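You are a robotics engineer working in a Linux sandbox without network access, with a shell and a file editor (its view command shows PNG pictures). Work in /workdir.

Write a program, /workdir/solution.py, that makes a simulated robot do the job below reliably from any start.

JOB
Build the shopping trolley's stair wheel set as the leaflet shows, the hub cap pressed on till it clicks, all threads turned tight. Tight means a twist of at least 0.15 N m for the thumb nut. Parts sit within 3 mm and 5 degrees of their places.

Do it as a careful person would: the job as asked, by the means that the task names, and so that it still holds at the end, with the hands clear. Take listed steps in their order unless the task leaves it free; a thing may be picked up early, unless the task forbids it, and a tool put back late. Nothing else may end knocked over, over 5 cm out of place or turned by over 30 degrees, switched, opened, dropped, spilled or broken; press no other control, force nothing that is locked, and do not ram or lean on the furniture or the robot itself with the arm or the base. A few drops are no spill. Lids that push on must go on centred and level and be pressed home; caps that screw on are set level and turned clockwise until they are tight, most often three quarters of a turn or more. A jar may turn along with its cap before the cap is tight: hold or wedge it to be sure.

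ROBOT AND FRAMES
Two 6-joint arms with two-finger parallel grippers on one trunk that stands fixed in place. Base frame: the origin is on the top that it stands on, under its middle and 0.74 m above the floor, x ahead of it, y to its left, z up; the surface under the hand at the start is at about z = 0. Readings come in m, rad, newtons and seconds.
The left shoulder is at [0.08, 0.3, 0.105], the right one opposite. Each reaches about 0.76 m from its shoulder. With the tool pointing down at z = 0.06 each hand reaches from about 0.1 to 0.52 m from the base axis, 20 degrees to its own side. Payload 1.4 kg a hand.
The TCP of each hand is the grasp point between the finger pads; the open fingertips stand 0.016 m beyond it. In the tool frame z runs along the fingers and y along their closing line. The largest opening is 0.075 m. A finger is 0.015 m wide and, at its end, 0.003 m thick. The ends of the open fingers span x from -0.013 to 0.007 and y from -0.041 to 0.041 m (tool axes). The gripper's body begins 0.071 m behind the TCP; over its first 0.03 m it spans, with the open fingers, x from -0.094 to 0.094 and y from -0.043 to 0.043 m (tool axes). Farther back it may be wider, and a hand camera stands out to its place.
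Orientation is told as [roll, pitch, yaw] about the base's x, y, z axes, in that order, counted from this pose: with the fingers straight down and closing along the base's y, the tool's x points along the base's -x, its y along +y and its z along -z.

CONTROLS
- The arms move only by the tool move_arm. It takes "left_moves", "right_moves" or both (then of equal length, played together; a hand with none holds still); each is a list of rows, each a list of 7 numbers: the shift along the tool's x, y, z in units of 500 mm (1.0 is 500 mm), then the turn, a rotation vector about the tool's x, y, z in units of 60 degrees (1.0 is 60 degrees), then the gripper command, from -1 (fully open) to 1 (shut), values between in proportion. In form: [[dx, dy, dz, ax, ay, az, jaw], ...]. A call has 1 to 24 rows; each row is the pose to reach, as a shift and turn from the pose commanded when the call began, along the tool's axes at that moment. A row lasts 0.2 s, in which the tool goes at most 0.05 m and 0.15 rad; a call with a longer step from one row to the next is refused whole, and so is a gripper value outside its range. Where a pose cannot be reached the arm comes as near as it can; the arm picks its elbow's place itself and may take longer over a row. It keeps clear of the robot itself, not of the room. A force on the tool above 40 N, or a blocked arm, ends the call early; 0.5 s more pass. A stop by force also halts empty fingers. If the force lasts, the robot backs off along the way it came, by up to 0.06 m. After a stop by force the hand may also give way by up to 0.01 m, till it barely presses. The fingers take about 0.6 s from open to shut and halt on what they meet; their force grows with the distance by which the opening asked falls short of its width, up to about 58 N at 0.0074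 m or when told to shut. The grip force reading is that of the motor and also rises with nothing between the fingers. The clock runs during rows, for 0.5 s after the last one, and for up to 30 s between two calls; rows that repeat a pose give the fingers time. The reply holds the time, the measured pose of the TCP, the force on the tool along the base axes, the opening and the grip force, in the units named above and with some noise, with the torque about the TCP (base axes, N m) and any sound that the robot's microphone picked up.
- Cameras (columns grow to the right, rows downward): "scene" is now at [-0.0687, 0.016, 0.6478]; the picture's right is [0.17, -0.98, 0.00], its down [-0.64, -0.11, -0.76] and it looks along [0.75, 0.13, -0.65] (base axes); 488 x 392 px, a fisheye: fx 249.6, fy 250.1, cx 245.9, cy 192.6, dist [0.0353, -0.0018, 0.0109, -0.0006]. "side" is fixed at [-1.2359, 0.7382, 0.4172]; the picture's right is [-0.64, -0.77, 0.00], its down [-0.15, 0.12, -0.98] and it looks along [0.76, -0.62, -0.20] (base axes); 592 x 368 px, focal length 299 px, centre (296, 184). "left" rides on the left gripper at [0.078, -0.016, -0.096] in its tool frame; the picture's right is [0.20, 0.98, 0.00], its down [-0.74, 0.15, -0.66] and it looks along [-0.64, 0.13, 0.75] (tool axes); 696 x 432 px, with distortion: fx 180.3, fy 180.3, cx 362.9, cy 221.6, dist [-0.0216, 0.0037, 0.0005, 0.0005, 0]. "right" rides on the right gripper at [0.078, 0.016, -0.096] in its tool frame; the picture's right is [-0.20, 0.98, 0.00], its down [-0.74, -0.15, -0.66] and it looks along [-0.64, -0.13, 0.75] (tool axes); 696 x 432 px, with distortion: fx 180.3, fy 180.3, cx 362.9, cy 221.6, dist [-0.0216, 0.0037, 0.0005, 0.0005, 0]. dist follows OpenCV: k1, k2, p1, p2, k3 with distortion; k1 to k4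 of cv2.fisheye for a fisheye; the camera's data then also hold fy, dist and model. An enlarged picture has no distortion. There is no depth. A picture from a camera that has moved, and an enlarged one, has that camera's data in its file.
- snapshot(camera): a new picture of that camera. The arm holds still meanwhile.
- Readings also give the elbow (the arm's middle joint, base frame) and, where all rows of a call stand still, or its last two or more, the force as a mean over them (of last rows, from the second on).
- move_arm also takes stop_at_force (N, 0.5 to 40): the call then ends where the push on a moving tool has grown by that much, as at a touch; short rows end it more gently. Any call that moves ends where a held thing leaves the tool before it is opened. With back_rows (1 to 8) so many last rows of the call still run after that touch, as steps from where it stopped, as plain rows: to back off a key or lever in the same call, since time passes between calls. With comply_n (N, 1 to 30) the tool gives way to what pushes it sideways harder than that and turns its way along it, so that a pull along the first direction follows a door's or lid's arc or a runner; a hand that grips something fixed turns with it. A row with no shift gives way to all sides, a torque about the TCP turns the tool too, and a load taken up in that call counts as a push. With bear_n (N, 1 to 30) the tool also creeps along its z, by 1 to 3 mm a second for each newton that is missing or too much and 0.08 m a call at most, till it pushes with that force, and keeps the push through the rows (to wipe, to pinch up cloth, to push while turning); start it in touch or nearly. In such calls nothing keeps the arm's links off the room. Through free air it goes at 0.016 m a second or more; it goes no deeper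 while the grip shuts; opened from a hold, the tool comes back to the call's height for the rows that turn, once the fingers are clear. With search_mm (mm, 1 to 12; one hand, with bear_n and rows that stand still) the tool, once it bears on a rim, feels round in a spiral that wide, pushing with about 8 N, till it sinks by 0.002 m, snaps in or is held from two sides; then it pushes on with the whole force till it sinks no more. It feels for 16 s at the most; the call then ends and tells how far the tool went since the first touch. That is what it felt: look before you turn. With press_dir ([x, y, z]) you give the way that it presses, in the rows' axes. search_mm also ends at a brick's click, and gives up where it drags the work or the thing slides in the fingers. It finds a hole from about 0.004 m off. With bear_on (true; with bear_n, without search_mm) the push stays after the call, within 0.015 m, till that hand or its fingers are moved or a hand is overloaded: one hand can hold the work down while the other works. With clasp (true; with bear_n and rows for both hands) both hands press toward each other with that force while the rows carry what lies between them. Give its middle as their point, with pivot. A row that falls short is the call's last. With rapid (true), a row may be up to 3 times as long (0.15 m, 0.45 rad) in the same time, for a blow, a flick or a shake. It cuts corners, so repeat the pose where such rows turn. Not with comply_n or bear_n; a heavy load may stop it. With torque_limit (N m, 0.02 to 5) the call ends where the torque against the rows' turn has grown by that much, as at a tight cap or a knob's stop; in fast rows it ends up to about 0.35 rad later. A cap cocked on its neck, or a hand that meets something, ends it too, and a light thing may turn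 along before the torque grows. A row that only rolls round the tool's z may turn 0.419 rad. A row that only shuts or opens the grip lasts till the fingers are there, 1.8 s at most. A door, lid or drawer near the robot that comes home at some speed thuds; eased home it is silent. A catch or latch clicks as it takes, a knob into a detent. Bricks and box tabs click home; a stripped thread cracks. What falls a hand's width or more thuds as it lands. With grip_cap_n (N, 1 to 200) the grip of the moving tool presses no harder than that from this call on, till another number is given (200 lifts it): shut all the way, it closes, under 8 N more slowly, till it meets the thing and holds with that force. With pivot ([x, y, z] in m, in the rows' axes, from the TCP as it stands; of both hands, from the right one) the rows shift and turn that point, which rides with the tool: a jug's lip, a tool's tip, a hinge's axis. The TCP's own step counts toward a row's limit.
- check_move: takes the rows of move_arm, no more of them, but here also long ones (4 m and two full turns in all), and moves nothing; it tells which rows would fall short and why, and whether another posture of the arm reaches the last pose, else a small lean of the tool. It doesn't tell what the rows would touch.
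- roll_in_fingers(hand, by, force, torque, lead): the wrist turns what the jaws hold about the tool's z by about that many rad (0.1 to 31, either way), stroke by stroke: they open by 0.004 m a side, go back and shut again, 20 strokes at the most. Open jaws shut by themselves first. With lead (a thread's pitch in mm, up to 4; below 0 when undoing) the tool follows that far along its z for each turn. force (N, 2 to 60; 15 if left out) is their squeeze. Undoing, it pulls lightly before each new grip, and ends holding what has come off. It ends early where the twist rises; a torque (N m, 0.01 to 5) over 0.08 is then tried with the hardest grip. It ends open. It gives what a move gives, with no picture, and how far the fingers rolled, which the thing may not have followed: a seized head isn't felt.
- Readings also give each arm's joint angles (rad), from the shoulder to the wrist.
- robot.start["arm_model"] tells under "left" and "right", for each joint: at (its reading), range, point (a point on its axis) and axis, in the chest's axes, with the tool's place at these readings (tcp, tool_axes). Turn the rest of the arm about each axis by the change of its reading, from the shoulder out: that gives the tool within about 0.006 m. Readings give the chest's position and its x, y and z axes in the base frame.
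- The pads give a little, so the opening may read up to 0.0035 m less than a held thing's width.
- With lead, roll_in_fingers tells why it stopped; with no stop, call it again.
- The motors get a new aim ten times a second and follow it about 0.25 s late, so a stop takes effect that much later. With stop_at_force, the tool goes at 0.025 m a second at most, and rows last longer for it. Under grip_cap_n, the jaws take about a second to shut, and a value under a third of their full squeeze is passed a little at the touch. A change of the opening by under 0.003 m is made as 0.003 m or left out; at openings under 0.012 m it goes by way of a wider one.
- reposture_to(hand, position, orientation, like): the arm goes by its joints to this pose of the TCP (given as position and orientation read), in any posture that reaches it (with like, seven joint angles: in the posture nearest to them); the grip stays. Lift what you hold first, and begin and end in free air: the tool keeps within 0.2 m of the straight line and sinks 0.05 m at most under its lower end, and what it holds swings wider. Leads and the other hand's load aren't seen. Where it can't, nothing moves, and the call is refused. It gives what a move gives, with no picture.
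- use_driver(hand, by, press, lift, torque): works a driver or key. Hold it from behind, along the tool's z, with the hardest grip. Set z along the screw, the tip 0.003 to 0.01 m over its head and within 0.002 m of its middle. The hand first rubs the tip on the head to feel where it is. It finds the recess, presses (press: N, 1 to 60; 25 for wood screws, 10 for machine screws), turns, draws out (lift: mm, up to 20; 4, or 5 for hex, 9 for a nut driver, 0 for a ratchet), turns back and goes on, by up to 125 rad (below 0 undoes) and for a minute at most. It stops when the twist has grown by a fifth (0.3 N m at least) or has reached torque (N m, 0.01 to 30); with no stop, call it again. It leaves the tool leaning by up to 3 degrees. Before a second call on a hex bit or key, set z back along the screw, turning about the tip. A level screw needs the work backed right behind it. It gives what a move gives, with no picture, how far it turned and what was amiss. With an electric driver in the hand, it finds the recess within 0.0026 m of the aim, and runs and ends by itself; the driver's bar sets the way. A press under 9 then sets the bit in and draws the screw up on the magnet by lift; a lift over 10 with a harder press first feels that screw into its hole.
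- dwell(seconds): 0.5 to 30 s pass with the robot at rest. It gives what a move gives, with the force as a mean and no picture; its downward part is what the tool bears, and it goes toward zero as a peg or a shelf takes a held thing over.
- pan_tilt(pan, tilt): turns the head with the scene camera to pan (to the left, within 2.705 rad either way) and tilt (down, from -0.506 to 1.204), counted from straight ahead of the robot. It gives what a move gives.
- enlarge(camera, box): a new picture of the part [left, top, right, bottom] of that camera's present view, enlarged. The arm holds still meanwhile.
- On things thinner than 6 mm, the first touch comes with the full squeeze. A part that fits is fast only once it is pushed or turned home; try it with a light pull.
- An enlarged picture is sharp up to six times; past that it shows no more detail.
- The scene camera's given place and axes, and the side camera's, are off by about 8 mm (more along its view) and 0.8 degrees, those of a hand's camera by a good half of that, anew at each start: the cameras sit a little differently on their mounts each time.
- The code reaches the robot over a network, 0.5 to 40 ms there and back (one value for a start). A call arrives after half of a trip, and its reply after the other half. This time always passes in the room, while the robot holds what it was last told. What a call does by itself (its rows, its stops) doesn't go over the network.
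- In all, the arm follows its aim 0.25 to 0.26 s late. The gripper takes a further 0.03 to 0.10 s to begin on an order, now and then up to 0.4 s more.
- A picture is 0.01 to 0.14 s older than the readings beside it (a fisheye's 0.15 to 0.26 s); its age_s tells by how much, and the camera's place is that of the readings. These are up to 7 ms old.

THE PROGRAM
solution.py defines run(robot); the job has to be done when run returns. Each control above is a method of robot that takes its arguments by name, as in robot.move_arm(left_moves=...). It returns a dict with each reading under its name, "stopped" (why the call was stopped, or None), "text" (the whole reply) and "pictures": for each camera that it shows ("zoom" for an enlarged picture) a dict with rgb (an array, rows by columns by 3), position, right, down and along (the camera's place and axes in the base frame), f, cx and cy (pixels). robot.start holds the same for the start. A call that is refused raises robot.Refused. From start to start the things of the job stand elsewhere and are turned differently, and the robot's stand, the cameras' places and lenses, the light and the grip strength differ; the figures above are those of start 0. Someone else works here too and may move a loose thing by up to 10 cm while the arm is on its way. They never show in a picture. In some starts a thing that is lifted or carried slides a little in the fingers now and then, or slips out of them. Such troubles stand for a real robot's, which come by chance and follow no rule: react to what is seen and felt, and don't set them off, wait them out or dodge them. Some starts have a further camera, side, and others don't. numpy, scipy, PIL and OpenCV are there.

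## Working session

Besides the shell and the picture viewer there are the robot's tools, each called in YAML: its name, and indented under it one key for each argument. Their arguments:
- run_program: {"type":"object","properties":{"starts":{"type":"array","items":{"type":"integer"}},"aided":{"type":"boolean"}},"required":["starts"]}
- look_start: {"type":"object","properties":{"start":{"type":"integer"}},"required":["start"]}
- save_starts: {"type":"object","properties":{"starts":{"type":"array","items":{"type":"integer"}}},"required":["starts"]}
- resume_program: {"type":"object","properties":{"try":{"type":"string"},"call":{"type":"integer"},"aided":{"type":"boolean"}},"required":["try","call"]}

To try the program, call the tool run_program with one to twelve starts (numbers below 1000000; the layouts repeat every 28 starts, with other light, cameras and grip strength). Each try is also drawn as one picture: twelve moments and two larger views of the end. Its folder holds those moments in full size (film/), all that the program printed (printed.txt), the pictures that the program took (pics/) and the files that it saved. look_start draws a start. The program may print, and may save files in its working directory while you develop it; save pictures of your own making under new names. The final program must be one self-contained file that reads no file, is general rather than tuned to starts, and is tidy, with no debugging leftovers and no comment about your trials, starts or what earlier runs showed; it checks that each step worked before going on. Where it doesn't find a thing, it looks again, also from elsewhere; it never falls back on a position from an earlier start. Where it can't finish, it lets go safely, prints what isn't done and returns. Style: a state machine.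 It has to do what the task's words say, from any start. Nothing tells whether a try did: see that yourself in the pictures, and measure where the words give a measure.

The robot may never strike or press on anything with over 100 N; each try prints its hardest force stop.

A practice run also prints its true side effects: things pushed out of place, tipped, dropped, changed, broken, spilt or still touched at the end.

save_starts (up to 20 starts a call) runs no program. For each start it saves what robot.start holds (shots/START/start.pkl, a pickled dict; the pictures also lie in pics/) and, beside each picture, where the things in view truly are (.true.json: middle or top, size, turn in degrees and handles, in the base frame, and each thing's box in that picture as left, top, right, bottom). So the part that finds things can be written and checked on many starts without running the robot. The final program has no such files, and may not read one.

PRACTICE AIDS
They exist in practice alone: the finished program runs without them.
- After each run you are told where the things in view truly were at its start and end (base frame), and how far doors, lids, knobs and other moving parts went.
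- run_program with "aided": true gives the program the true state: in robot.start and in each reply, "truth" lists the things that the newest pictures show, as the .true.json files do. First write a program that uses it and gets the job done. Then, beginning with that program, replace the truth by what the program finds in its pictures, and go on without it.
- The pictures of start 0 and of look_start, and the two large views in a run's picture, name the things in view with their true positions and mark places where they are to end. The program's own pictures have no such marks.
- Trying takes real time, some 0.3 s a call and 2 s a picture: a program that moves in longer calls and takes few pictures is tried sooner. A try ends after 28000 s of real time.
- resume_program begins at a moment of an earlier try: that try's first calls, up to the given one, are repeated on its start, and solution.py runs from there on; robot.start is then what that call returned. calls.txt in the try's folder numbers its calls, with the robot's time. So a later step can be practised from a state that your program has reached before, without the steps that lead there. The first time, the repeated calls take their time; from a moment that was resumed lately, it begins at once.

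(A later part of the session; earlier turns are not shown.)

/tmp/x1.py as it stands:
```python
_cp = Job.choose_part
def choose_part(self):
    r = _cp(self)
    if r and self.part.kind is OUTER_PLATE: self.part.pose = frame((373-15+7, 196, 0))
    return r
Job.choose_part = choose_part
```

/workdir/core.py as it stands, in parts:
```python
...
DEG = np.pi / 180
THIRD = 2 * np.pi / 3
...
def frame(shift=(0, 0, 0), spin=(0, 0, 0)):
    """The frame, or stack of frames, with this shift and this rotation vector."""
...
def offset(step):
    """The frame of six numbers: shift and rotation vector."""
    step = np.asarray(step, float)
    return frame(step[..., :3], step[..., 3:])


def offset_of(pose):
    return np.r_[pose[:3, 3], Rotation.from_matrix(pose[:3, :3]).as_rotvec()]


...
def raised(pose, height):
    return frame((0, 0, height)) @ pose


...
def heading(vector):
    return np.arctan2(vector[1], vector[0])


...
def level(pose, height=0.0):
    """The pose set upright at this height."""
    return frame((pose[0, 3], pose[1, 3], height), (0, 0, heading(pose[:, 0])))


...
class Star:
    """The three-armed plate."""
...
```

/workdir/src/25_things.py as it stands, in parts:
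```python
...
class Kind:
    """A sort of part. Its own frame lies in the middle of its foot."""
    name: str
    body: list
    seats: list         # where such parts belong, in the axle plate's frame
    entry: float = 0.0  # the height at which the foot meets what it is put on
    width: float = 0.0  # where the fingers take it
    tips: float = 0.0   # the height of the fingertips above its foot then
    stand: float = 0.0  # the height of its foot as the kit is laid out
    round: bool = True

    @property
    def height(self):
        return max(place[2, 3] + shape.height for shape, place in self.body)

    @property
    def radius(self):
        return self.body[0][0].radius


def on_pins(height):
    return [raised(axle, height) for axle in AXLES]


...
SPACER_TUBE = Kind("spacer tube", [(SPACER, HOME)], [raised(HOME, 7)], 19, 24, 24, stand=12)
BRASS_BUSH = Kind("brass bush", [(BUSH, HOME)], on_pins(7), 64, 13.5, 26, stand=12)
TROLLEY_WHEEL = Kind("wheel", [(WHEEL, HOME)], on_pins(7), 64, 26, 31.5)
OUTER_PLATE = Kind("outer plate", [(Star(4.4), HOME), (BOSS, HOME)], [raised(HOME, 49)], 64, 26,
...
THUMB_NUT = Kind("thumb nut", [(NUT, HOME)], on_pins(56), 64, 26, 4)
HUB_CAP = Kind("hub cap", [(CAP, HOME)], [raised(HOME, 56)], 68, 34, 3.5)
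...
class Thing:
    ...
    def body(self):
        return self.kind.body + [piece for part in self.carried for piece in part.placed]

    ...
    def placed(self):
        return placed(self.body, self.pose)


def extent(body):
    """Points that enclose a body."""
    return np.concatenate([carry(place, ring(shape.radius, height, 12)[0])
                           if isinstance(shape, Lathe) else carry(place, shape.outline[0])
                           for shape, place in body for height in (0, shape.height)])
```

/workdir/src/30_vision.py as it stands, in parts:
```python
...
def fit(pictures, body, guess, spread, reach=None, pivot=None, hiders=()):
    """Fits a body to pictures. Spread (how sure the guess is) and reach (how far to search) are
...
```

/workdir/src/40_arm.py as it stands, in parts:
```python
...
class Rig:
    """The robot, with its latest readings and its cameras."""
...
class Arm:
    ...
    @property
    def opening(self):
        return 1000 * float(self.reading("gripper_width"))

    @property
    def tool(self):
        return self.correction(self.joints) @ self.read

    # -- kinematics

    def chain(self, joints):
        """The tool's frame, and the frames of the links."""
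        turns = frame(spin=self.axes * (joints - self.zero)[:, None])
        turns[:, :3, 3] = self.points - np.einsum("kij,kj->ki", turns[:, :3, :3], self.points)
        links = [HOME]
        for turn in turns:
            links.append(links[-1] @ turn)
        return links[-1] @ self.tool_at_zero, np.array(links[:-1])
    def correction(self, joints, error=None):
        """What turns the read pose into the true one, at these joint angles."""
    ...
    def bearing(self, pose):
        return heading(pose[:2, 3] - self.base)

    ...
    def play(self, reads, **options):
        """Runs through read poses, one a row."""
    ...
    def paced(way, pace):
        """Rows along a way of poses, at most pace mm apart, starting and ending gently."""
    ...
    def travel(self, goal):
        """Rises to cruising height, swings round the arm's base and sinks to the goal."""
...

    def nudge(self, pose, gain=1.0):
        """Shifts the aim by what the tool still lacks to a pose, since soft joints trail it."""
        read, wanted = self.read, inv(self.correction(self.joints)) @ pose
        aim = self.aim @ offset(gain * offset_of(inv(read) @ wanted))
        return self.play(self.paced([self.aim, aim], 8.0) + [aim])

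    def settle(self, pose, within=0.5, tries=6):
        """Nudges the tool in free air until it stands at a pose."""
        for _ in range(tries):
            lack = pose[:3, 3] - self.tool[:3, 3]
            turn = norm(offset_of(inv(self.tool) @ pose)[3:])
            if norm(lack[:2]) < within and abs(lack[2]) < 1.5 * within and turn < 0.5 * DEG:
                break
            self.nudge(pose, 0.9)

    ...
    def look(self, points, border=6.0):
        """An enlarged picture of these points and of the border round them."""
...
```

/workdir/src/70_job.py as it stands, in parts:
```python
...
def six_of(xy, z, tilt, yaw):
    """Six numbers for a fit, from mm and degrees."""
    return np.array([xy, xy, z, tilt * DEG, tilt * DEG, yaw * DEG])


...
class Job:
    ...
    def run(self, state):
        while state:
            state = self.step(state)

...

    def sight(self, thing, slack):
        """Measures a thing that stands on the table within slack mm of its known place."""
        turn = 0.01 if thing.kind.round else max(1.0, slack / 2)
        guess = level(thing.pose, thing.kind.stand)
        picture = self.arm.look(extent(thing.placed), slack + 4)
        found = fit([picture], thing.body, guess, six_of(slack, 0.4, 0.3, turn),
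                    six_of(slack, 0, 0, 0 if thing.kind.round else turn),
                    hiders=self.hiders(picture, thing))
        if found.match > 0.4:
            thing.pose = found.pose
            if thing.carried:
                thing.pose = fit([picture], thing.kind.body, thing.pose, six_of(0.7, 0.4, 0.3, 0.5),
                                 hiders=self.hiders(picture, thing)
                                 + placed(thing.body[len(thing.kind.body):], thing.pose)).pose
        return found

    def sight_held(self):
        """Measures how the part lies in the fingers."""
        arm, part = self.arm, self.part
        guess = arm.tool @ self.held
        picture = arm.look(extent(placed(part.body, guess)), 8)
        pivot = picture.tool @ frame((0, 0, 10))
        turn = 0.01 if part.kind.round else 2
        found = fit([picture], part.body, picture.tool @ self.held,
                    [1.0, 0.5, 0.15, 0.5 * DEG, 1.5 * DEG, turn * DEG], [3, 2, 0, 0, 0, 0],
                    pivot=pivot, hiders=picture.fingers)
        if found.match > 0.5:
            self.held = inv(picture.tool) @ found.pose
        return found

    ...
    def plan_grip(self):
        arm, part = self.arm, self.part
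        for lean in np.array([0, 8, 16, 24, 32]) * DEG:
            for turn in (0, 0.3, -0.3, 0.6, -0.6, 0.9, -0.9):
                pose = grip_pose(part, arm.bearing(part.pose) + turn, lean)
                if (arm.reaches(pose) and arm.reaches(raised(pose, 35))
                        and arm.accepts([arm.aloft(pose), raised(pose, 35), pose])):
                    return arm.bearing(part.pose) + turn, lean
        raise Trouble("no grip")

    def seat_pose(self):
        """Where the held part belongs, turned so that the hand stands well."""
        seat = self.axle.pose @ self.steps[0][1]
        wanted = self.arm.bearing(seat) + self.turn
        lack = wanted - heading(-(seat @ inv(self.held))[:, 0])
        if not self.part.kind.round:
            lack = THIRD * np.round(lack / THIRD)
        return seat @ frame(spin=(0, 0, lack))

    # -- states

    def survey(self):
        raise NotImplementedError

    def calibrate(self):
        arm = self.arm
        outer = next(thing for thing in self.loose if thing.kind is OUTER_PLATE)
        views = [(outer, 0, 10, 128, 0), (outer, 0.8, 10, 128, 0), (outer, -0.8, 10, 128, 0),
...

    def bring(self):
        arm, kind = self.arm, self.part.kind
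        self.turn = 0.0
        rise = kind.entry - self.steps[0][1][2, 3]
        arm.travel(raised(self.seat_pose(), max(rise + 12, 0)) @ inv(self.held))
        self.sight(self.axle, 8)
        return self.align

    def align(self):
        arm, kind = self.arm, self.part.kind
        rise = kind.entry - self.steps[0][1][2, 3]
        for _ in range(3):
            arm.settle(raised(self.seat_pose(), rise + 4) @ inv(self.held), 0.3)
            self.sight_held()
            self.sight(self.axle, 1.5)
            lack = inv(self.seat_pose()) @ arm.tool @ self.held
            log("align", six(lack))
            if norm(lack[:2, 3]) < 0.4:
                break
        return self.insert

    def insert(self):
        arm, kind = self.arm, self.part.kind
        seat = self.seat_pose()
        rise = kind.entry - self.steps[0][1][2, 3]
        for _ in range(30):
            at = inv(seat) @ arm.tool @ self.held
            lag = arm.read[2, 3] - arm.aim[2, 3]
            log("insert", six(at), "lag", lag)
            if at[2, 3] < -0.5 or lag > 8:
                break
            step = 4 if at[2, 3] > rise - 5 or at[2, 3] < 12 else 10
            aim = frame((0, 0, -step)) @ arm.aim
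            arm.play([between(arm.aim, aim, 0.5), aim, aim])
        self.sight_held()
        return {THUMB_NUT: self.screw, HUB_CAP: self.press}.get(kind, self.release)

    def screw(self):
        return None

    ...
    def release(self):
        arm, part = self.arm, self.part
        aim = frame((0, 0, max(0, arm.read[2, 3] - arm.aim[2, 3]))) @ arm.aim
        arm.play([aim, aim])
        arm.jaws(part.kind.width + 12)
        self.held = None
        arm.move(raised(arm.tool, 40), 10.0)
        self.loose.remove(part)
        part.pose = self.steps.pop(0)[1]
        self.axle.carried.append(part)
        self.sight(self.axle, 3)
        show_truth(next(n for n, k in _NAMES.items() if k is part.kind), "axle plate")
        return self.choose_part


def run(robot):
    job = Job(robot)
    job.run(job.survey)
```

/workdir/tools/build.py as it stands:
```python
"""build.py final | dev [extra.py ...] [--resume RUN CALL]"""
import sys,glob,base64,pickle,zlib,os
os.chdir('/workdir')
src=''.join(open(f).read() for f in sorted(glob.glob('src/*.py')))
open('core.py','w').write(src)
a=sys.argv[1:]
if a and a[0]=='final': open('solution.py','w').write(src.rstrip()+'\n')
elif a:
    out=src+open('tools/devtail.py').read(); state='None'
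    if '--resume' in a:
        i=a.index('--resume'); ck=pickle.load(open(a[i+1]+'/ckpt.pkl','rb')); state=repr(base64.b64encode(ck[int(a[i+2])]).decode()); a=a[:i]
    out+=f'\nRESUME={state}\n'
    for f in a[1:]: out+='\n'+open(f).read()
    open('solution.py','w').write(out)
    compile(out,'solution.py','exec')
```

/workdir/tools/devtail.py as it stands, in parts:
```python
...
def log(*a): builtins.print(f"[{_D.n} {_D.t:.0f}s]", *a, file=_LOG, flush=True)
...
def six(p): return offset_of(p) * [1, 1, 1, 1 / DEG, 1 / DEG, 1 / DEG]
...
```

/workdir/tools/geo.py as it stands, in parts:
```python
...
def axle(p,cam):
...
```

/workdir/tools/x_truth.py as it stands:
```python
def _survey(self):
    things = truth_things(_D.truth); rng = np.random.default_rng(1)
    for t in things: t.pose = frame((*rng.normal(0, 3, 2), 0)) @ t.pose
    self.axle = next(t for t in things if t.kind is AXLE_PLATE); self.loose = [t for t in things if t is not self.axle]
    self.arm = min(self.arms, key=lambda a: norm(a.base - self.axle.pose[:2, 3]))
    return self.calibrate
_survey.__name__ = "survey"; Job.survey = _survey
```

```bash
cd /workdir && python3 - <<'E'
p='src/40_arm.py'; s=open(p).read()
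a=s.index("    def nudge("); b=s.index("    def settle(")
s=s[:a]+'''    def nudge(self, pose, gain=1.0, sink=0.0):
        """Shifts the aim by what the tool still lacks to a pose, since soft joints trail it, and
        lowers it by sink."""
        read, wanted = self.read, inv(self.correction(self.joints)) @ pose
        aim = raised(self.aim @ offset(gain * offset_of(inv(read) @ wanted)), -sink)
        return self.play(self.paced([self.aim, aim], 6.0) + [aim])

'''+s[b:]
s=s.replace('''    # -- kinematics
''','''    @property
    def lag(self):
        """How far the tool stands above its aim. The soft arm presses by about 0.8 N per mm."""
        return self.read[2, 3] - self.aim[2, 3]

    # -- kinematics
''')
open(p,'w').write(s)
p='src/25_things.py'; s=open(p).read()
s=s.replace("on_pins(7), 64, 26, 31.5","on_pins(7), 49, 26, 31.5")
open(p,'w').write(s)
p='src/70_job.py'; s=open(p).read()
a=s.index("    def sight(self"); b=s.index("    def sight_held")
s=s[:a]+'''    def sight(self, thing, slack):
        """Measures a thing that stands on the table within slack mm of its known place."""
        turn = 0.01 if thing.kind.round else max(1.5, slack / 2)
        guess = level(thing.pose, thing.kind.stand)
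        picture = self.arm.look(extent(thing.placed), slack + 4)
        hiders = self.hiders(picture, thing)
        reach = six_of(slack, 0, 0, 0 if thing.kind.round else turn)
        found = fit([picture], thing.body, guess, six_of(slack, 0.4, 0.3, turn), reach, hiders=hiders)
        if found.match > 0.4:
            thing.pose = found.pose
            if thing.carried:
                hiders += placed(thing.body[len(thing.kind.body):], thing.pose)
                own = fit([picture], thing.kind.body, thing.pose, six_of(0.7, 0.4, 0.3, 0.5),
                          six_of(1.5, 0, 0, 1), hiders=hiders)
                if own.count > 25:
                    thing.pose = own.pose
        return found

'''+s[b:]
a=s.index("    def seat_pose"); b=s.index("    # -- states")
s=s[:a]+'''    def on_axis(self, height):
        """The tool's pose that holds the part upright over its seat, its foot at this height."""
        kind, seat = self.steps[0]
        mouth = self.axle.pose @ raised(seat, kind.entry - seat[2, 3])
        upright = level(mouth, mouth[2, 3] + height - kind.entry)
        lack = self.yaw - heading(-(upright @ inv(self.held))[:, 0])
        if not kind.round:
            lack = THIRD * np.round(lack / THIRD)
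        return upright @ frame(spin=(0, 0, lack)) @ inv(self.held)

    def foot(self):
        """How far the held part's foot is off its seat's axis, and its height."""
        lack = inv(self.on_axis(0) @ self.held) @ self.arm.tool @ self.held
        turn = 0 if self.part.kind.round else abs(heading(lack[:, 0])) * Star.arm
        log("foot", six(lack), "lag %.1f" % self.arm.lag)
        return norm(lack[:2, 3]) + 0.5 * turn, lack[2, 3]

    def sink(self, step):
        """Lowers the aim by a step, keeping the part on its axis. Tells the foot's new height."""
        self.arm.nudge(self.on_axis(self.foot()[1]), 0.6, step)
        return self.foot()[1]

'''+s[b:]
a=s.index("    def bring"); b=s.index("    def screw")
s=s[:a]+'''    def bring(self):
        arm, (kind, seat) = self.arm, self.steps[0]
        self.yaw = arm.bearing(self.axle.pose @ seat)
        arm.travel(self.on_axis(max(kind.entry + 8, 72) if kind is not SPACER_TUBE else 30))
        self.sight(self.axle, 8)
        return self.align

    def align(self):
        arm, kind = self.arm, self.part.kind
        self.sight_held()
        for _ in range(14):
            off, height = self.foot()
            if off < 0.5 and height < kind.entry + 3.5:
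                break
            wanted = max(kind.entry + 2, height - 12) if off < 1.5 else max(height, kind.entry + 2)
            arm.nudge(self.on_axis(wanted), 0.8)
            self.sight(self.axle, 2)
        return self.insert

    def insert(self):
        arm, (kind, seat) = self.arm, self.steps[0]
        height, free = self.foot()[1], max(arm.lag, 0)
        while height > kind.entry - 3 and arm.lag < free + 7:
            height = self.sink(2.5)
        if kind in (THUMB_NUT, HUB_CAP):
            return {THUMB_NUT: self.screw, HUB_CAP: self.press}[kind]
        if height > kind.entry - 3:
            log("BLOCKED")
            arm.nudge(self.on_axis(height + 4), 1.0, -arm.lag + 1)
            self.sight(self.axle, 2)
            return self.align
        while arm.lag < (36 if height > seat[2, 3] + 1.5 else 7):
            height = self.sink(8 if height > seat[2, 3] + 8 else 4)
        self.sight_held()
        return self.release

'''+s[b:]
s=s.replace("max(0, arm.read[2, 3] - arm.aim[2, 3])","max(0, arm.lag)")
s=s.replace('''        for lean in np.array([0, 8, 16, 24, 32]) * DEG:''','''        for lean in np.array([0, 6, 12, 18, 24, 32]) * DEG:''')
open(p,'w').write(s)
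E
python3 tools/build.py dev tools/x_truth.py /tmp/x1.py --resume runs/011_start0 156
```

```text
(no output)
```

resume_program:
  try: "011_start0"
  call: 156
  aided: true

```text
start 0: the program did not end by itself; ended at 22680 s after 31185 calls; force stops 0; side effects: stair bush2 is still touched; picture: runs/014_start0/film.png
truly, at the start (base frame, m): axle plate middle [0.265, 0.342, 0.032], turned -99.0 degrees; spacer tube middle [0.121, 0.052, 0.033], turned 166.0 degrees; brass bush middle [0.157, 0.197, 0.033], turned 166.0 degrees; trolley wheel middle [0.134, 0.43, 0.02], turned 164.0 degrees; brass bush middle [0.145, 0.151, 0.033], turned 166.0 degrees; trolley wheel middle [0.229, 0.543, 0.02], turned 179.0 degrees; brass bush middle [0.134, 0.104, 0.033], turned 166.0 degrees; trolley wheel middle [0.454, 0.572, 0.02], turned -164.0 degrees; outer plate middle [0.349, 0.152, 0.01], turned -88.0 degrees; thumb nut middle [0.409, 0.379, 0.009], turned -166.0 degrees; thumb nut middle [0.368, 0.426, 0.009], turned -178.0 degrees; thumb nut middle [0.328, 0.475, 0.009], turned 157.0 degrees; hub cap middle [0.335, 0.037, 0.008], turned -156.0 degrees; centre post middle [0.42, -0.305, 0.04], turned 180.0 degrees; flan mould middle [0.35, -0.26, 0.025], turned 180.0 degrees; carrying knob middle [0.43, -0.22, 0.011], turned -180.0 degrees
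truly, at the end (base frame, m): axle plate middle [0.266, 0.343, 0.032], turned -99.0 degrees; spacer tube middle [0.251, 0.345, 0.028], turned -107.0 degrees; brass bush middle [0.31, 0.336, 0.028], turned -160.0 degrees; trolley wheel middle [0.134, 0.43, 0.02], turned 164.0 degrees; brass bush middle [0.229, 0.401, 0.028], turned -107.0 degrees; trolley wheel middle [0.229, 0.543, 0.02], turned 179.0 degrees; brass bush middle [0.213, 0.298, 0.031], turned -112.0 degrees; trolley wheel middle [0.454, 0.572, 0.02], turned -164.0 degrees; outer plate middle [0.373, 0.196, 0.01], turned -90.0 degrees; thumb nut middle [0.409, 0.379, 0.009], turned -166.0 degrees; thumb nut middle [0.368, 0.426, 0.009], turned -178.0 degrees; thumb nut middle [0.328, 0.475, 0.009], turned 157.0 degrees; hub cap middle [0.335, 0.037, 0.008], turned -156.0 degrees; centre post middle [0.42, -0.305, 0.04], turned 180.0 degrees; flan mould middle [0.35, -0.26, 0.025], turned 180.0 degrees; carrying knob middle [0.43, -0.22, 0.011], turned -180.0 degrees
```

```bash
cd /workdir && cat > tools/brief.sh <<'E'
#!/bin/bash
# brief.sh RUN [from] [to] : condensed log
awk -F'[][ ]' -v a=${2:-0} -v b=${3:-99999} '!/^\[/ || ($2>=a && $2<=b)' runs/$1*/dev.txt | grep -v "move_arm" | sed 's/ sd \[.*//' | uniq | cut -c1-${W:-150}
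E
chmod +x tools/brief.sh; tools/brief.sh 014 | grep -v " fit " | head -150
```

```text
[156 0s] STATE bring brass bush
[158 182s] STATE align brass bush
[159 182s] foot [ 1.7  -1.8  72.07  0.02  0.18 -0.25] lag -1.1
[161 184s] foot [ 1.29 -0.24 71.99  0.09  0.07 -0.08] lag -1.0
[163 186s] foot [-1.28  0.06 67.83 -0.02  0.25  0.03] lag -0.4
[165 187s] foot [ 0.67  1.78 67.34  0.15 -0.47  0.15] lag 0.5
[167 188s] foot [ 0.14  1.13 66.85  0.   -0.22  0.03] lag -0.1
[169 190s] foot [ 0.62 -0.07 66.01  0.09  0.07  0.04] lag -0.0
[171 191s] foot [-0.15 -0.56 66.01 -0.06  0.1   0.04] lag -0.2
[173 192s] foot [-0.22 -0.5  65.88 -0.12  0.19  0.03] lag -0.3
[175 193s] foot [-0.97 -0.88 65.02 -0.11  0.2   0.04] lag -1.4
[177 195s] foot [-1.   -0.83 65.16 -0.09  0.15  0.15] lag -2.1
[179 196s] foot [-0.62 -0.06 65.83 -0.03 -0.16  0.15] lag -1.9
[181 197s] foot [-0.32  0.62 65.88 -0.08 -0.07 -0.25] lag -1.8
[183 198s] foot [-0.09  0.61 65.72 -0.08 -0.07 -0.25] lag -1.9
[185 200s] foot [-0.1   0.14 66.07 -0.11 -0.06  0.26] lag -2.1
[185 200s] STATE insert brass bush
[185 200s] foot [-0.1   0.14 66.07 -0.11 -0.06  0.26] lag -2.1
[186 201s] foot [ 0.49  0.11 63.96  0.14 -0.03  0.03] lag -1.7
[187 202s] foot [-0.01  0.04 62.82  0.09  0.06 -0.08] lag -0.3
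[188 203s] foot [ 0.1  -0.42 60.12  0.09  0.07 -0.08] lag -0.5
[189 204s] foot [ 0.6  -0.12 52.16  0.23 -0.18  0.03] lag -0.5
[190 205s] foot [ 0.51  0.37 44.4  -0.06  0.33  0.04] lag -0.3
[191 206s] foot [-0.36 -0.08 36.62 -0.07  0.32  0.15] lag -0.1
[192 207s] foot [-0.11  0.65 27.71  0.15 -0.24  0.16] lag -1.1
[193 208s] foot [-1.32 -0.01 19.52 -0.06  0.22 -0.26] lag -1.2
[194 210s] foot [-0.38  0.87 13.68 -0.14  0.02 -0.25] lag 1.0
[195 210s] foot [-0.38  0.87 13.68 -0.14  0.02 -0.25] lag 5.0
[196 211s] foot [-0.38  0.87 13.68 -0.14  0.02 -0.25] lag 9.0
[197 212s] foot [-0.37  0.87 13.58 -0.14  0.02 -0.25] lag 13.0
[198 212s] foot [-0.37  0.87 13.58 -0.14  0.02 -0.25] lag 17.0
[199 213s] foot [-0.47  0.82 13.56 -0.13  0.03 -0.25] lag 21.0
[200 214s] foot [-0.47  0.82 13.56 -0.13  0.03 -0.25] lag 0.0
[201 215s] foot [-0.47  0.82 13.56 -0.13  0.03 -0.25] lag 4.0
[202 215s] foot [-0.47  0.82 13.56 -0.13  0.03 -0.25] lag 8.1
[203 216s] foot [-0.47  0.82 13.56 -0.13  0.03 -0.25] lag 12.1
[204 217s] foot [-0.47  0.82 13.56 -0.13  0.03 -0.25] lag 16.1
[205 217s] foot [-0.47  0.81 13.46 -0.13  0.03 -0.25] lag 20.1
[206 218s] foot [-0.47  0.81 13.46 -0.13  0.03 -0.25] lag 24.1
[207 219s] foot [-0.54  0.75 13.46 -0.13  0.03 -0.25] lag 0.0
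[208 220s] foot [-0.54  0.75 13.46 -0.13  0.03 -0.25] lag 4.0
[209 220s] foot [-0.54  0.75 13.46 -0.13  0.03 -0.25] lag 8.1
[210 221s] foot [-0.54  0.75 13.46 -0.12  0.03 -0.36] lag 12.1
[211 222s] foot [-0.54  0.75 13.46 -0.12  0.03 -0.36] lag 16.1
[212 222s] foot [-0.54  0.75 13.46 -0.12  0.03 -0.36] lag 20.2
[213 223s] foot [-0.54  0.75 13.46 -0.12  0.03 -0.36] lag 24.2
[214 224s] foot [-0.53  0.75 13.36 -0.12  0.03 -0.36] lag 0.0
[215 225s] foot [-0.53  0.75 13.36 -0.12  0.03 -0.36] lag 4.0
[216 225s] foot [-0.56  0.73 13.36 -0.13  0.03 -0.36] lag 8.1
[217 226s] foot [-0.63  0.67 13.36 -0.13  0.03 -0.36] lag 12.1
[218 227s] foot [-0.63  0.67 13.36 -0.13  0.03 -0.36] lag 16.1
[219 228s] foot [-0.63  0.67 13.36 -0.13  0.03 -0.36] lag 20.2
[220 228s] foot [-0.63  0.67 13.36 -0.13  0.03 -0.36] lag 24.2
[221 229s] foot [-0.63  0.67 13.36 -0.13  0.03 -0.36] lag 0.0
[222 230s] foot [-0.63  0.67 13.36 -0.13  0.03 -0.36] lag 4.0
[223 230s] foot [-0.63  0.67 13.36 -0.13  0.03 -0.36] lag 8.1
[224 231s] foot [-0.63  0.66 13.26 -0.13  0.03 -0.36] lag 12.0
[225 232s] foot [-0.69  0.62 13.26 -0.19  0.13 -0.37] lag 16.0
[226 233s] foot [-0.69  0.62 13.26 -0.19  0.13 -0.37] lag 20.1
[227 233s] foot [-0.69  0.62 13.26 -0.19  0.13 -0.37] lag 24.1
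[228 234s] foot [-0.69  0.62 13.26 -0.19  0.13 -0.37] lag 0.0
[229 235s] foot [-0.69  0.62 13.26 -0.19  0.13 -0.37] lag 4.0
[230 235s] foot [-0.77  0.55 13.26 -0.19  0.13 -0.37] lag 8.1
[231 236s] foot [-0.77  0.55 13.26 -0.19  0.13 -0.37] lag 12.1
[232 237s] foot [-0.77  0.55 13.26 -0.19  0.13 -0.37] lag 16.1
[233 238s] foot [-0.77  0.55 13.26 -0.19  0.13 -0.37] lag 20.2
[234 238s] foot [-0.77  0.55 13.26 -0.19  0.13 -0.37] lag 24.2
[235 239s] foot [-0.77  0.55 13.26 -0.19  0.13 -0.37] lag 0.0
[236 240s] foot [-0.79  0.57 13.16 -0.19  0.13 -0.36] lag 3.9
[237 240s] foot [-0.79  0.57 13.16 -0.19  0.13 -0.36] lag 8.0
[238 241s] foot [-0.79  0.57 13.16 -0.19  0.13 -0.36] lag 12.0
[239 242s] foot [-0.79  0.57 13.16 -0.19  0.13 -0.36] lag 16.0
[240 243s] foot [-0.72  0.5  13.17 -0.19  0.13 -0.36] lag 20.1
[241 243s] foot [-0.72  0.5  13.17 -0.19  0.13 -0.36] lag 24.1
[242 244s] foot [-0.72  0.5  13.17 -0.19  0.13 -0.36] lag 0.0
[243 245s] foot [-0.72  0.5  13.17 -0.19  0.13 -0.36] lag 4.0
[244 246s] foot [-0.72  0.5  13.17 -0.19  0.13 -0.36] lag 8.1
[245 246s] foot [-0.72  0.5  13.17 -0.19  0.13 -0.36] lag 12.1
[246 247s] foot [-0.72  0.5  13.17 -0.19  0.13 -0.36] lag 16.1
[247 248s] foot [-0.72  0.5  13.17 -0.19  0.13 -0.36] lag 20.2
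[248 248s] foot [-0.72  0.5  13.17 -0.19  0.13 -0.36] lag 24.2
[249 249s] foot [-0.72  0.5  13.17 -0.19  0.13 -0.36] lag 0.0
[250 250s] foot [-0.72  0.5  13.17 -0.19  0.13 -0.36] lag 4.0
[251 251s] foot [-0.73 -0.07 12.98 -0.19  0.13 -0.36] lag 7.9
[252 251s] foot [-0.73 -0.07 12.98 -0.19  0.13 -0.36] lag 11.9
[253 252s] foot [-0.73 -0.07 12.98 -0.19  0.13 -0.36] lag 15.9
[254 253s] foot [-0.73 -0.07 12.98 -0.19  0.13 -0.36] lag 19.9
[255 253s] foot [-0.73 -0.07 12.98 -0.19  0.13 -0.36] lag 23.9
[256 254s] foot [-0.73 -0.07 12.98 -0.19  0.13 -0.36] lag 0.0
[257 255s] foot [-0.73 -0.07 12.98 -0.19  0.13 -0.36] lag 4.0
[258 256s] foot [-0.73 -0.07 12.98 -0.19  0.13 -0.36] lag 8.0
[259 256s] foot [-0.73 -0.07 12.98 -0.19  0.13 -0.36] lag 12.1
[260 257s] foot [-0.73 -0.07 12.98 -0.19  0.13 -0.36] lag 16.1
[261 258s] foot [-0.73 -0.07 12.98 -0.19  0.13 -0.36] lag 20.1
[262 258s] foot [-0.73 -0.07 12.98 -0.19  0.13 -0.36] lag 24.1
[263 259s] foot [-0.81 -0.14 12.98 -0.19  0.13 -0.36] lag 0.0
[264 260s] foot [-0.81 -0.14 12.98 -0.19  0.13 -0.36] lag 4.0
[265 261s] foot [-0.79 -0.17 12.98 -0.19  0.13 -0.37] lag 8.0
[266 261s] foot [-0.79 -0.17 12.98 -0.19  0.13 -0.37] lag 12.1
[267 262s] foot [-0.79 -0.17 12.98 -0.19  0.13 -0.37] lag 16.1
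[268 263s] foot [-0.78 -0.17 12.88 -0.19  0.13 -0.37] lag 20.0
[269 264s] foot [-0.78 -0.17 12.88 -0.19  0.13 -0.37] lag 24.0
[270 264s] foot [-0.78 -0.17 12.88 -0.19  0.13 -0.37] lag 0.0
[271 265s] foot [-0.78 -0.17 12.88 -0.19  0.13 -0.37] lag 4.0
[272 266s] foot [-0.78 -0.17 12.88 -0.19  0.13 -0.37] lag 8.0
[273 267s] foot [-0.78 -0.17 12.88 -0.19  0.13 -0.37] lag 12.1
[274 267s] foot [-0.78 -0.17 12.88 -0.19  0.13 -0.37] lag 16.1
[275 268s] foot [-0.78 -0.17 12.88 -0.19  0.13 -0.37] lag 20.1
[276 269s] foot [-0.78 -0.17 12.88 -0.19  0.13 -0.37] lag 24.1
[277 270s] foot [-0.78 -0.17 12.88 -0.19  0.13 -0.37] lag 0.0
[278 270s] foot [-0.78 -0.17 12.88 -0.19  0.13 -0.37] lag 4.0
[279 271s] foot [-0.78 -0.17 12.88 -0.19  0.13 -0.37] lag 8.0
[280 272s] foot [-0.78 -0.17 12.88 -0.19  0.13 -0.37] lag 12.1
[281 272s] foot [-0.78 -0.17 12.88 -0.19  0.13 -0.37] lag 16.1
[282 273s] foot [-0.78 -0.17 12.88 -0.19  0.13 -0.37] lag 20.1
[283 274s] foot [-0.78 -0.17 12.88 -0.19  0.13 -0.37] lag 24.1
[284 274s] foot [-0.78 -0.17 12.88 -0.19  0.13 -0.37] lag 0.0
[285 275s] foot [-0.78 -0.17 12.88 -0.19  0.13 -0.37] lag 4.0
[286 276s] foot [-0.78 -0.17 12.88 -0.19  0.13 -0.37] lag 8.0
[287 277s] foot [-0.78 -0.17 12.78 -0.19  0.13 -0.37] lag 12.0
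[288 277s] foot [-0.78 -0.17 12.78 -0.19  0.13 -0.37] lag 16.0
[289 278s] foot [-0.78 -0.17 12.78 -0.19  0.13 -0.37] lag 20.0
[290 279s] foot [-0.78 -0.17 12.78 -0.19  0.13 -0.37] lag 24.0
[291 280s] foot [-0.78 -0.17 12.78 -0.19  0.13 -0.37] lag 0.0
[292 280s] foot [-0.78 -0.17 12.78 -0.19  0.13 -0.37] lag 4.0
[293 281s] foot [-0.78 -0.17 12.78 -0.19  0.13 -0.37] lag 8.0
[294 282s] foot [-0.78 -0.17 12.78 -0.19  0.13 -0.37] lag 12.1
[295 283s] foot [-0.78 -0.17 12.78 -0.19  0.13 -0.37] lag 16.1
[296 283s] foot [-0.78 -0.17 12.78 -0.19  0.13 -0.37] lag 20.1
[297 284s] foot [-0.78 -0.17 12.78 -0.19  0.13 -0.37] lag 24.1
[298 285s] foot [-0.78 -0.17 12.78 -0.19  0.13 -0.37] lag 0.0
[299 286s] foot [-0.78 -0.17 12.78 -0.19  0.13 -0.37] lag 4.0
[300 286s] foot [-0.78 -0.17 12.78 -0.19  0.13 -0.37] lag 8.0
[301 287s] foot [-0.78 -0.17 12.78 -0.19  0.13 -0.37] lag 12.1
[302 288s] foot [-0.78 -0.17 12.78 -0.19  0.13 -0.37] lag 16.1
[303 288s] foot [-0.78 -0.17 12.78 -0.19  0.13 -0.37] lag 20.1
[304 289s] foot [-0.78 -0.17 12.78 -0.19  0.13 -0.37] lag 24.1
[305 290s] foot [-0.78 -0.17 12.78 -0.19  0.13 -0.37] lag 0.0
[306 290s] foot [-0.78 -0.17 12.78 -0.19  0.13 -0.37] lag 4.0
[307 291s] foot [-0.78 -0.17 12.78 -0.19  0.13 -0.37] lag 8.0
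[308 292s] foot [-0.78 -0.17 12.78 -0.19  0.13 -0.37] lag 12.1
[309 293s] foot [-0.78 -0.17 12.78 -0.19  0.13 -0.37] lag 16.1
[310 293s] foot [-0.78 -0.17 12.78 -0.19  0.13 -0.37] lag 20.1
[311 294s] foot [-0.77 -0.17 12.68 -0.19  0.13 -0.37] lag 24.0
[312 295s] foot [-0.77 -0.17 12.68 -0.19  0.13 -0.37] lag 0.0
[313 296s] foot [-0.77 -0.17 12.68 -0.19  0.13 -0.37] lag 4.0
[314 296s] foot [-0.77 -0.17 12.68 -0.19  0.13 -0.37] lag 8.0
[315 297s] foot [-0.77 -0.17 12.68 -0.19  0.13 -0.37] lag 12.1
[316 298s] foot [-0.77 -0.17 12.68 -0.19  0.13 -0.37] lag 16.1
[317 298s] foot [-0.77 -0.17 12.68 -0.19  0.13 -0.37] lag 20.1
```

```bash
cd /workdir; du -sh runs/014_start0; df -h . | tail -1; grep "move_arm" runs/014_start0/dev.txt | awk -F'[][ ]' '$2>=190 && $2<=202' | cut -c1-420; grep -n "joints allow" runs/010_start0/dev.txt | sed -n 30,34p | cut -c1-200
```

```text
22M	runs/014_start0
/dev/vda        252G  1.7G   80G   3% /
[190 205s]     move_arm 3  [213.9 302.   86.3] F [0.4, -0.5, 0.6] M [-0.01, 0.0, 0.03] w 13.2 25.6  
[191 206s]     move_arm 3  [212.9 302.2  78.5] F [0.2, -0.4, 0.1] M [0.01, 0.08, 0.01] w 13.2 24.8  
[192 207s]     move_arm 3  [213.1 302.6  69.5] F [0.2, -1.6, 1.9] M [0.06, 0.04, 0.04] w 13.2 24.8  
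[193 208s]     move_arm 3  [212.2 302.8  61.4] F [-2.2, -0.1, -1.7] M [-0.01, -0.03, 0.07] w 13.2 25.5  
[194 210s]     move_arm 3  [213.4 302.9  55.5] F [-0.6, 0.8, 0.2] M [0.04, 0.02, 0.06] w 13.2 25.3  
[195 210s]     move_arm 2  [213.4 302.9  55.5] F [-0.1, 0.2, 0.6] M [0.03, 0.05, -0.04] w 13.2 25.4  left hand out of reach, approached as far as the arm can: row 1 (row 1: the arm would meet the robot's body; short by 0.005 m and 0.0 rad)
[196 211s]     move_arm 2  [213.4 302.9  55.5] F [-0.7, 0.2, 1.0] M [0.01, 0.04, 0.01] w 13.2 25.3  left hand out of reach, approached as far as the arm can: row 1 (row 1: the arm would meet the robot's body; short by 0.005 m and 0.0 rad)
[197 212s]     move_arm 2  [213.4 302.9  55.4] F [-0.4, -0.3, 0.6] M [0.02, 0.06, 0.03] w 13.2 25.2  left hand out of reach, approached as far as the arm can: row 1 (row 1: the arm would meet the robot's body; short by 0.004 m and 0.0 rad)
[198 212s]     move_arm 2  [213.4 302.9  55.4] F [0.8, -0.7, 0.4] M [0.01, 0.03, -0.03] w 13.2 25.2  left hand out of reach, approached as far as the arm can: row 1 (row 1: the arm would meet the robot's body; short by 0.004 m and 0.0 rad)
[199 213s]     move_arm 2  [213.3 302.9  55.4] F [-0.2, 0.4, 0.1] M [0.0, 0.04, -0.02] w 13.2 25.4  left hand out of reach, approached as far as the arm can: row 1 (row 1: the arm would meet the robot's body; short by 0.005 m and 0.0 rad)
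[200 214s]     move_arm 2  [213.3 302.9  55.4] F [-1.0, 1.3, 1.3] M [0.05, 0.03, 0.01] w 13.2 25.0  left hand out of reach, approached as far as the arm can: row 1 (row 1: the arm would meet the robot's body; short by 0.004 m and 0.0 rad)
[201 215s]     move_arm 2  [213.3 302.9  55.4] F [-0.2, 0.0, -0.5] M [0.01, 0.04, 0.02] w 13.2 25.4  left hand out of reach, approached as far as the arm can: row 1 (row 1: the arm would meet the robot's body; short by 0.003 m and 0.0 rad)
[202 215s]     move_arm 2  [213.3 302.9  55.4] F [0.2, -1.1, -0.1] M [0.04, 0.04, -0.03] w 13.2 25.0  left hand out of reach, approached as far as the arm can: row 1 (row 1: the arm would meet the robot's body; short by 0.004 m and 0.0 rad)
75:[48 70s]     move_arm 3  [248.7 347.1  46.3] F [0.5, 0.6, 7.5] M [-0.07, -0.02, 0.01] w 23.1 22.3  left joints allow a turn about the tool's z of: [2.094, -2.269]
77:[49 71s]     move_arm 3  [248.7 347.3  46.3] F [0.1, 0.4, 8.0] M [-0.03, 0.02, 0.01] w 23.1 22.4  left joints allow a turn about the tool's z of: [2.094, -2.269]
81:[51 72s]     move_arm 1  [248.6 346.7  38.9] F [-1.2, 0.0, 1.7] M [-0.02, 0.03, 0.0] w 36.3 0.3  left joints allow a turn about the tool's z of: [2.094, -2.269]
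82:[52 74s]     move_arm 6  [248.6 346.7  67.1] F [-0.1, -0.1, -1.7] M [0.01, -0.03, 0.04] w 36.3 0.1  left joints allow a turn about the tool's z of: [2.094, -2.269]
100:[56 77s]     move_arm 14  [165.1 211.9  93.2] F [0.7, 0.1, 1.1] M [-0.04, 0.0, -0.02] w 31.2 0.1  left joints allow a turn about the tool's z of: [2.443, -2.094]
```

```bash
cd /workdir
cat src/70_job.py | sed -n 1,140p; grep -n "def play" -A14 src/40_arm.py
```

```text
# ---------------------------------------------------------------------------------------------
# The job, as a state machine: each state returns the next one
# ---------------------------------------------------------------------------------------------

def six_of(xy, z, tilt, yaw):
    """Six numbers for a fit, from mm and degrees."""
    return np.array([xy, xy, z, tilt * DEG, tilt * DEG, yaw * DEG])


def grip_pose(thing, yaw, lean):
    """The tool's pose for taking a thing."""
    half = (thing.kind.height - thing.kind.tips) / 2
    pinch = carry(thing.pose, (0, 0, thing.kind.tips + half * np.cos(lean) + 6.5 * np.sin(lean)))
    return tool_pose(pinch, yaw, lean) @ frame((-0.5, 0, half - Fingers.tip))


class Job:
    def __init__(self, robot):
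        self.rig = Rig(robot)
        self.arms = [Arm(self.rig, hand) for hand in ("left", "right")]
        self.arm = self.axle = self.part = self.held = None
        self.loose = []
        self.steps = [(kind, seat) for kind in LEAFLET[1:] for seat in kind.seats]

    def run(self, state):
        while state:
            state = self.step(state)

    def step(self, state):
        return state()

    # -- seeing

    def hiders(self, picture, thing):
        """All that may stand between the camera and a thing."""
        pieces = list(picture.fingers)
        for other in self.loose + [self.axle]:
            if other is self.part and self.held is not None:
                other.pose = picture.tool @ self.held
            if other is not thing and apart(other.pose, thing.pose) < 200:
                pieces += other.placed
        return pieces

    def sight(self, thing, slack):
        """Measures a thing that stands on the table within slack mm of its known place."""
        turn = 0.01 if thing.kind.round else max(1.5, slack / 2)
        guess = level(thing.pose, thing.kind.stand)
        picture = self.arm.look(extent(thing.placed), slack + 4)
        hiders = self.hiders(picture, thing)
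        reach = six_of(slack, 0, 0, 0 if thing.kind.round else turn)
        found = fit([picture], thing.body, guess, six_of(slack, 0.4, 0.3, turn), reach, hiders=hiders)
        if found.match > 0.4:
            thing.pose = found.pose
            if thing.carried:
                hiders += placed(thing.body[len(thing.kind.body):], thing.pose)
                own = fit([picture], thing.kind.body, thing.pose, six_of(0.7, 0.4, 0.3, 0.5),
                          six_of(1.5, 0, 0, 1), hiders=hiders)
                if own.count > 25:
                    thing.pose = own.pose
        return found

    def sight_held(self):
        """Measures how the part lies in the fingers."""
        arm, part = self.arm, self.part
        guess = arm.tool @ self.held
        picture = arm.look(extent(placed(part.body, guess)), 8)
        pivot = picture.tool @ frame((0, 0, 10))
        turn = 0.01 if part.kind.round else 2
        found = fit([picture], part.body, picture.tool @ self.held,
                    [1.0, 0.5, 0.15, 0.5 * DEG, 1.5 * DEG, turn * DEG], [3, 2, 0, 0, 0, 0],
                    pivot=pivot, hiders=picture.fingers)
        if found.match > 0.5:
            self.held = inv(picture.tool) @ found.pose
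        return found

    # -- planning

    def view_pose(self, thing, turn=0.0, lean=0.0, height=Arm.CRUISE, ahead=0.0):
        bearing = self.arm.bearing(thing.pose)
        place = carry(frame((*thing.pose[:2, 3], height), (0, 0, bearing + turn)), (ahead, 0, 0))
        return tool_pose(place, bearing + turn, lean)

    def plan_grip(self):
        arm, part = self.arm, self.part
        for lean in np.array([0, 6, 12, 18, 24, 32]) * DEG:
            for turn in (0, 0.3, -0.3, 0.6, -0.6, 0.9, -0.9):
                pose = grip_pose(part, arm.bearing(part.pose) + turn, lean)
                if (arm.reaches(pose) and arm.reaches(raised(pose, 35))
                        and arm.accepts([arm.aloft(pose), raised(pose, 35), pose])):
                    return arm.bearing(part.pose) + turn, lean
        raise Trouble("no grip")

    def on_axis(self, height):
        """The tool's pose that holds the part upright over its seat, its foot at this height."""
        kind, seat = self.steps[0]
        mouth = self.axle.pose @ raised(seat, kind.entry - seat[2, 3])
        upright = level(mouth, mouth[2, 3] + height - kind.entry)
        lack = self.yaw - heading(-(upright @ inv(self.held))[:, 0])
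        if not kind.round:
            lack = THIRD * np.round(lack / THIRD)
        return upright @ frame(spin=(0, 0, lack)) @ inv(self.held)

    def foot(self):
        """How far the held part's foot is off its seat's axis, and its height."""
        lack = inv(self.on_axis(0) @ self.held) @ self.arm.tool @ self.held
        turn = 0 if self.part.kind.round else abs(heading(lack[:, 0])) * Star.arm
        log("foot", six(lack), "lag %.1f" % self.arm.lag)
        return norm(lack[:2, 3]) + 0.5 * turn, lack[2, 3]

    def sink(self, step):
        """Lowers the aim by a step, keeping the part on its axis. Tells the foot's new height."""
        self.arm.nudge(self.on_axis(self.foot()[1]), 0.6, step)
        return self.foot()[1]

    # -- states

    def survey(self):
        raise NotImplementedError

    def calibrate(self):
        arm = self.arm
        outer = next(thing for thing in self.loose if thing.kind is OUTER_PLATE)
        views = [(outer, 0, 10, 128, 0), (outer, 0.8, 10, 128, 0), (outer, -0.8, 10, 128, 0),
                 (outer, 0, 30, 110, 50), (outer, 0, 0, 70, -30), (self.axle, 0, 0, 120, 10),
                 (self.axle, 1.0, 0, 110, 10), (self.axle, -1.0, 0, 110, 10),
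                 (self.axle, 0, 25, 128, 40)]
        for thing, turn, lean, height, ahead in views:
            pose = self.view_pose(thing, turn, lean * DEG, height, ahead)
            arm.travel(pose if arm.reaches(pose) else arm.aloft(pose))
            if not arm.calibrated:
                arm.calibrated = arm.calibrate_mount()
            slack = (35, 25, 15, 12)[len(arm.sightings)] if len(arm.sightings) < 4 else 10
            picture = arm.look(extent(thing.placed), slack + 10)
            found = fit([picture], thing.body, thing.pose, six_of(slack, slack / 3, slack / 8, 5),
                        six_of(slack, 0, 0, 8), hiders=picture.fingers)
            if found.match > 0.6:
                arm.sightings.append(Sighting(arm.joints, picture.read, thing,
                                              inv(picture.camera) @ found.pose, found.doubt))
                log("calibration", arm.calibrate_joints(), arm.error[:9] / DEG, arm.error[9:12])
        return self.choose_part
167:    def play(self, reads, **options):
168-        """Runs through read poses, one a row."""
169-        for first in range(0, len(reads), 24):
170-            part = reads[first:first + 24]
171-            reply = self.rig.call("move_arm", **{f"{self.hand}_moves": self.rows_for(part)},
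172-                                  **options)
173-            self.aim = part[-1]
174-            if reply["stopped"] or norm(self.aim[:3, 3] - self.read[:3, 3]) > 25:
175-                self.aim = self.read
176-                break
177-        return reply
178-
179-    @staticmethod
180-    def paced(way, pace):
181-        """Rows along a way of poses, at most pace mm apart, starting and ending gently."""
```

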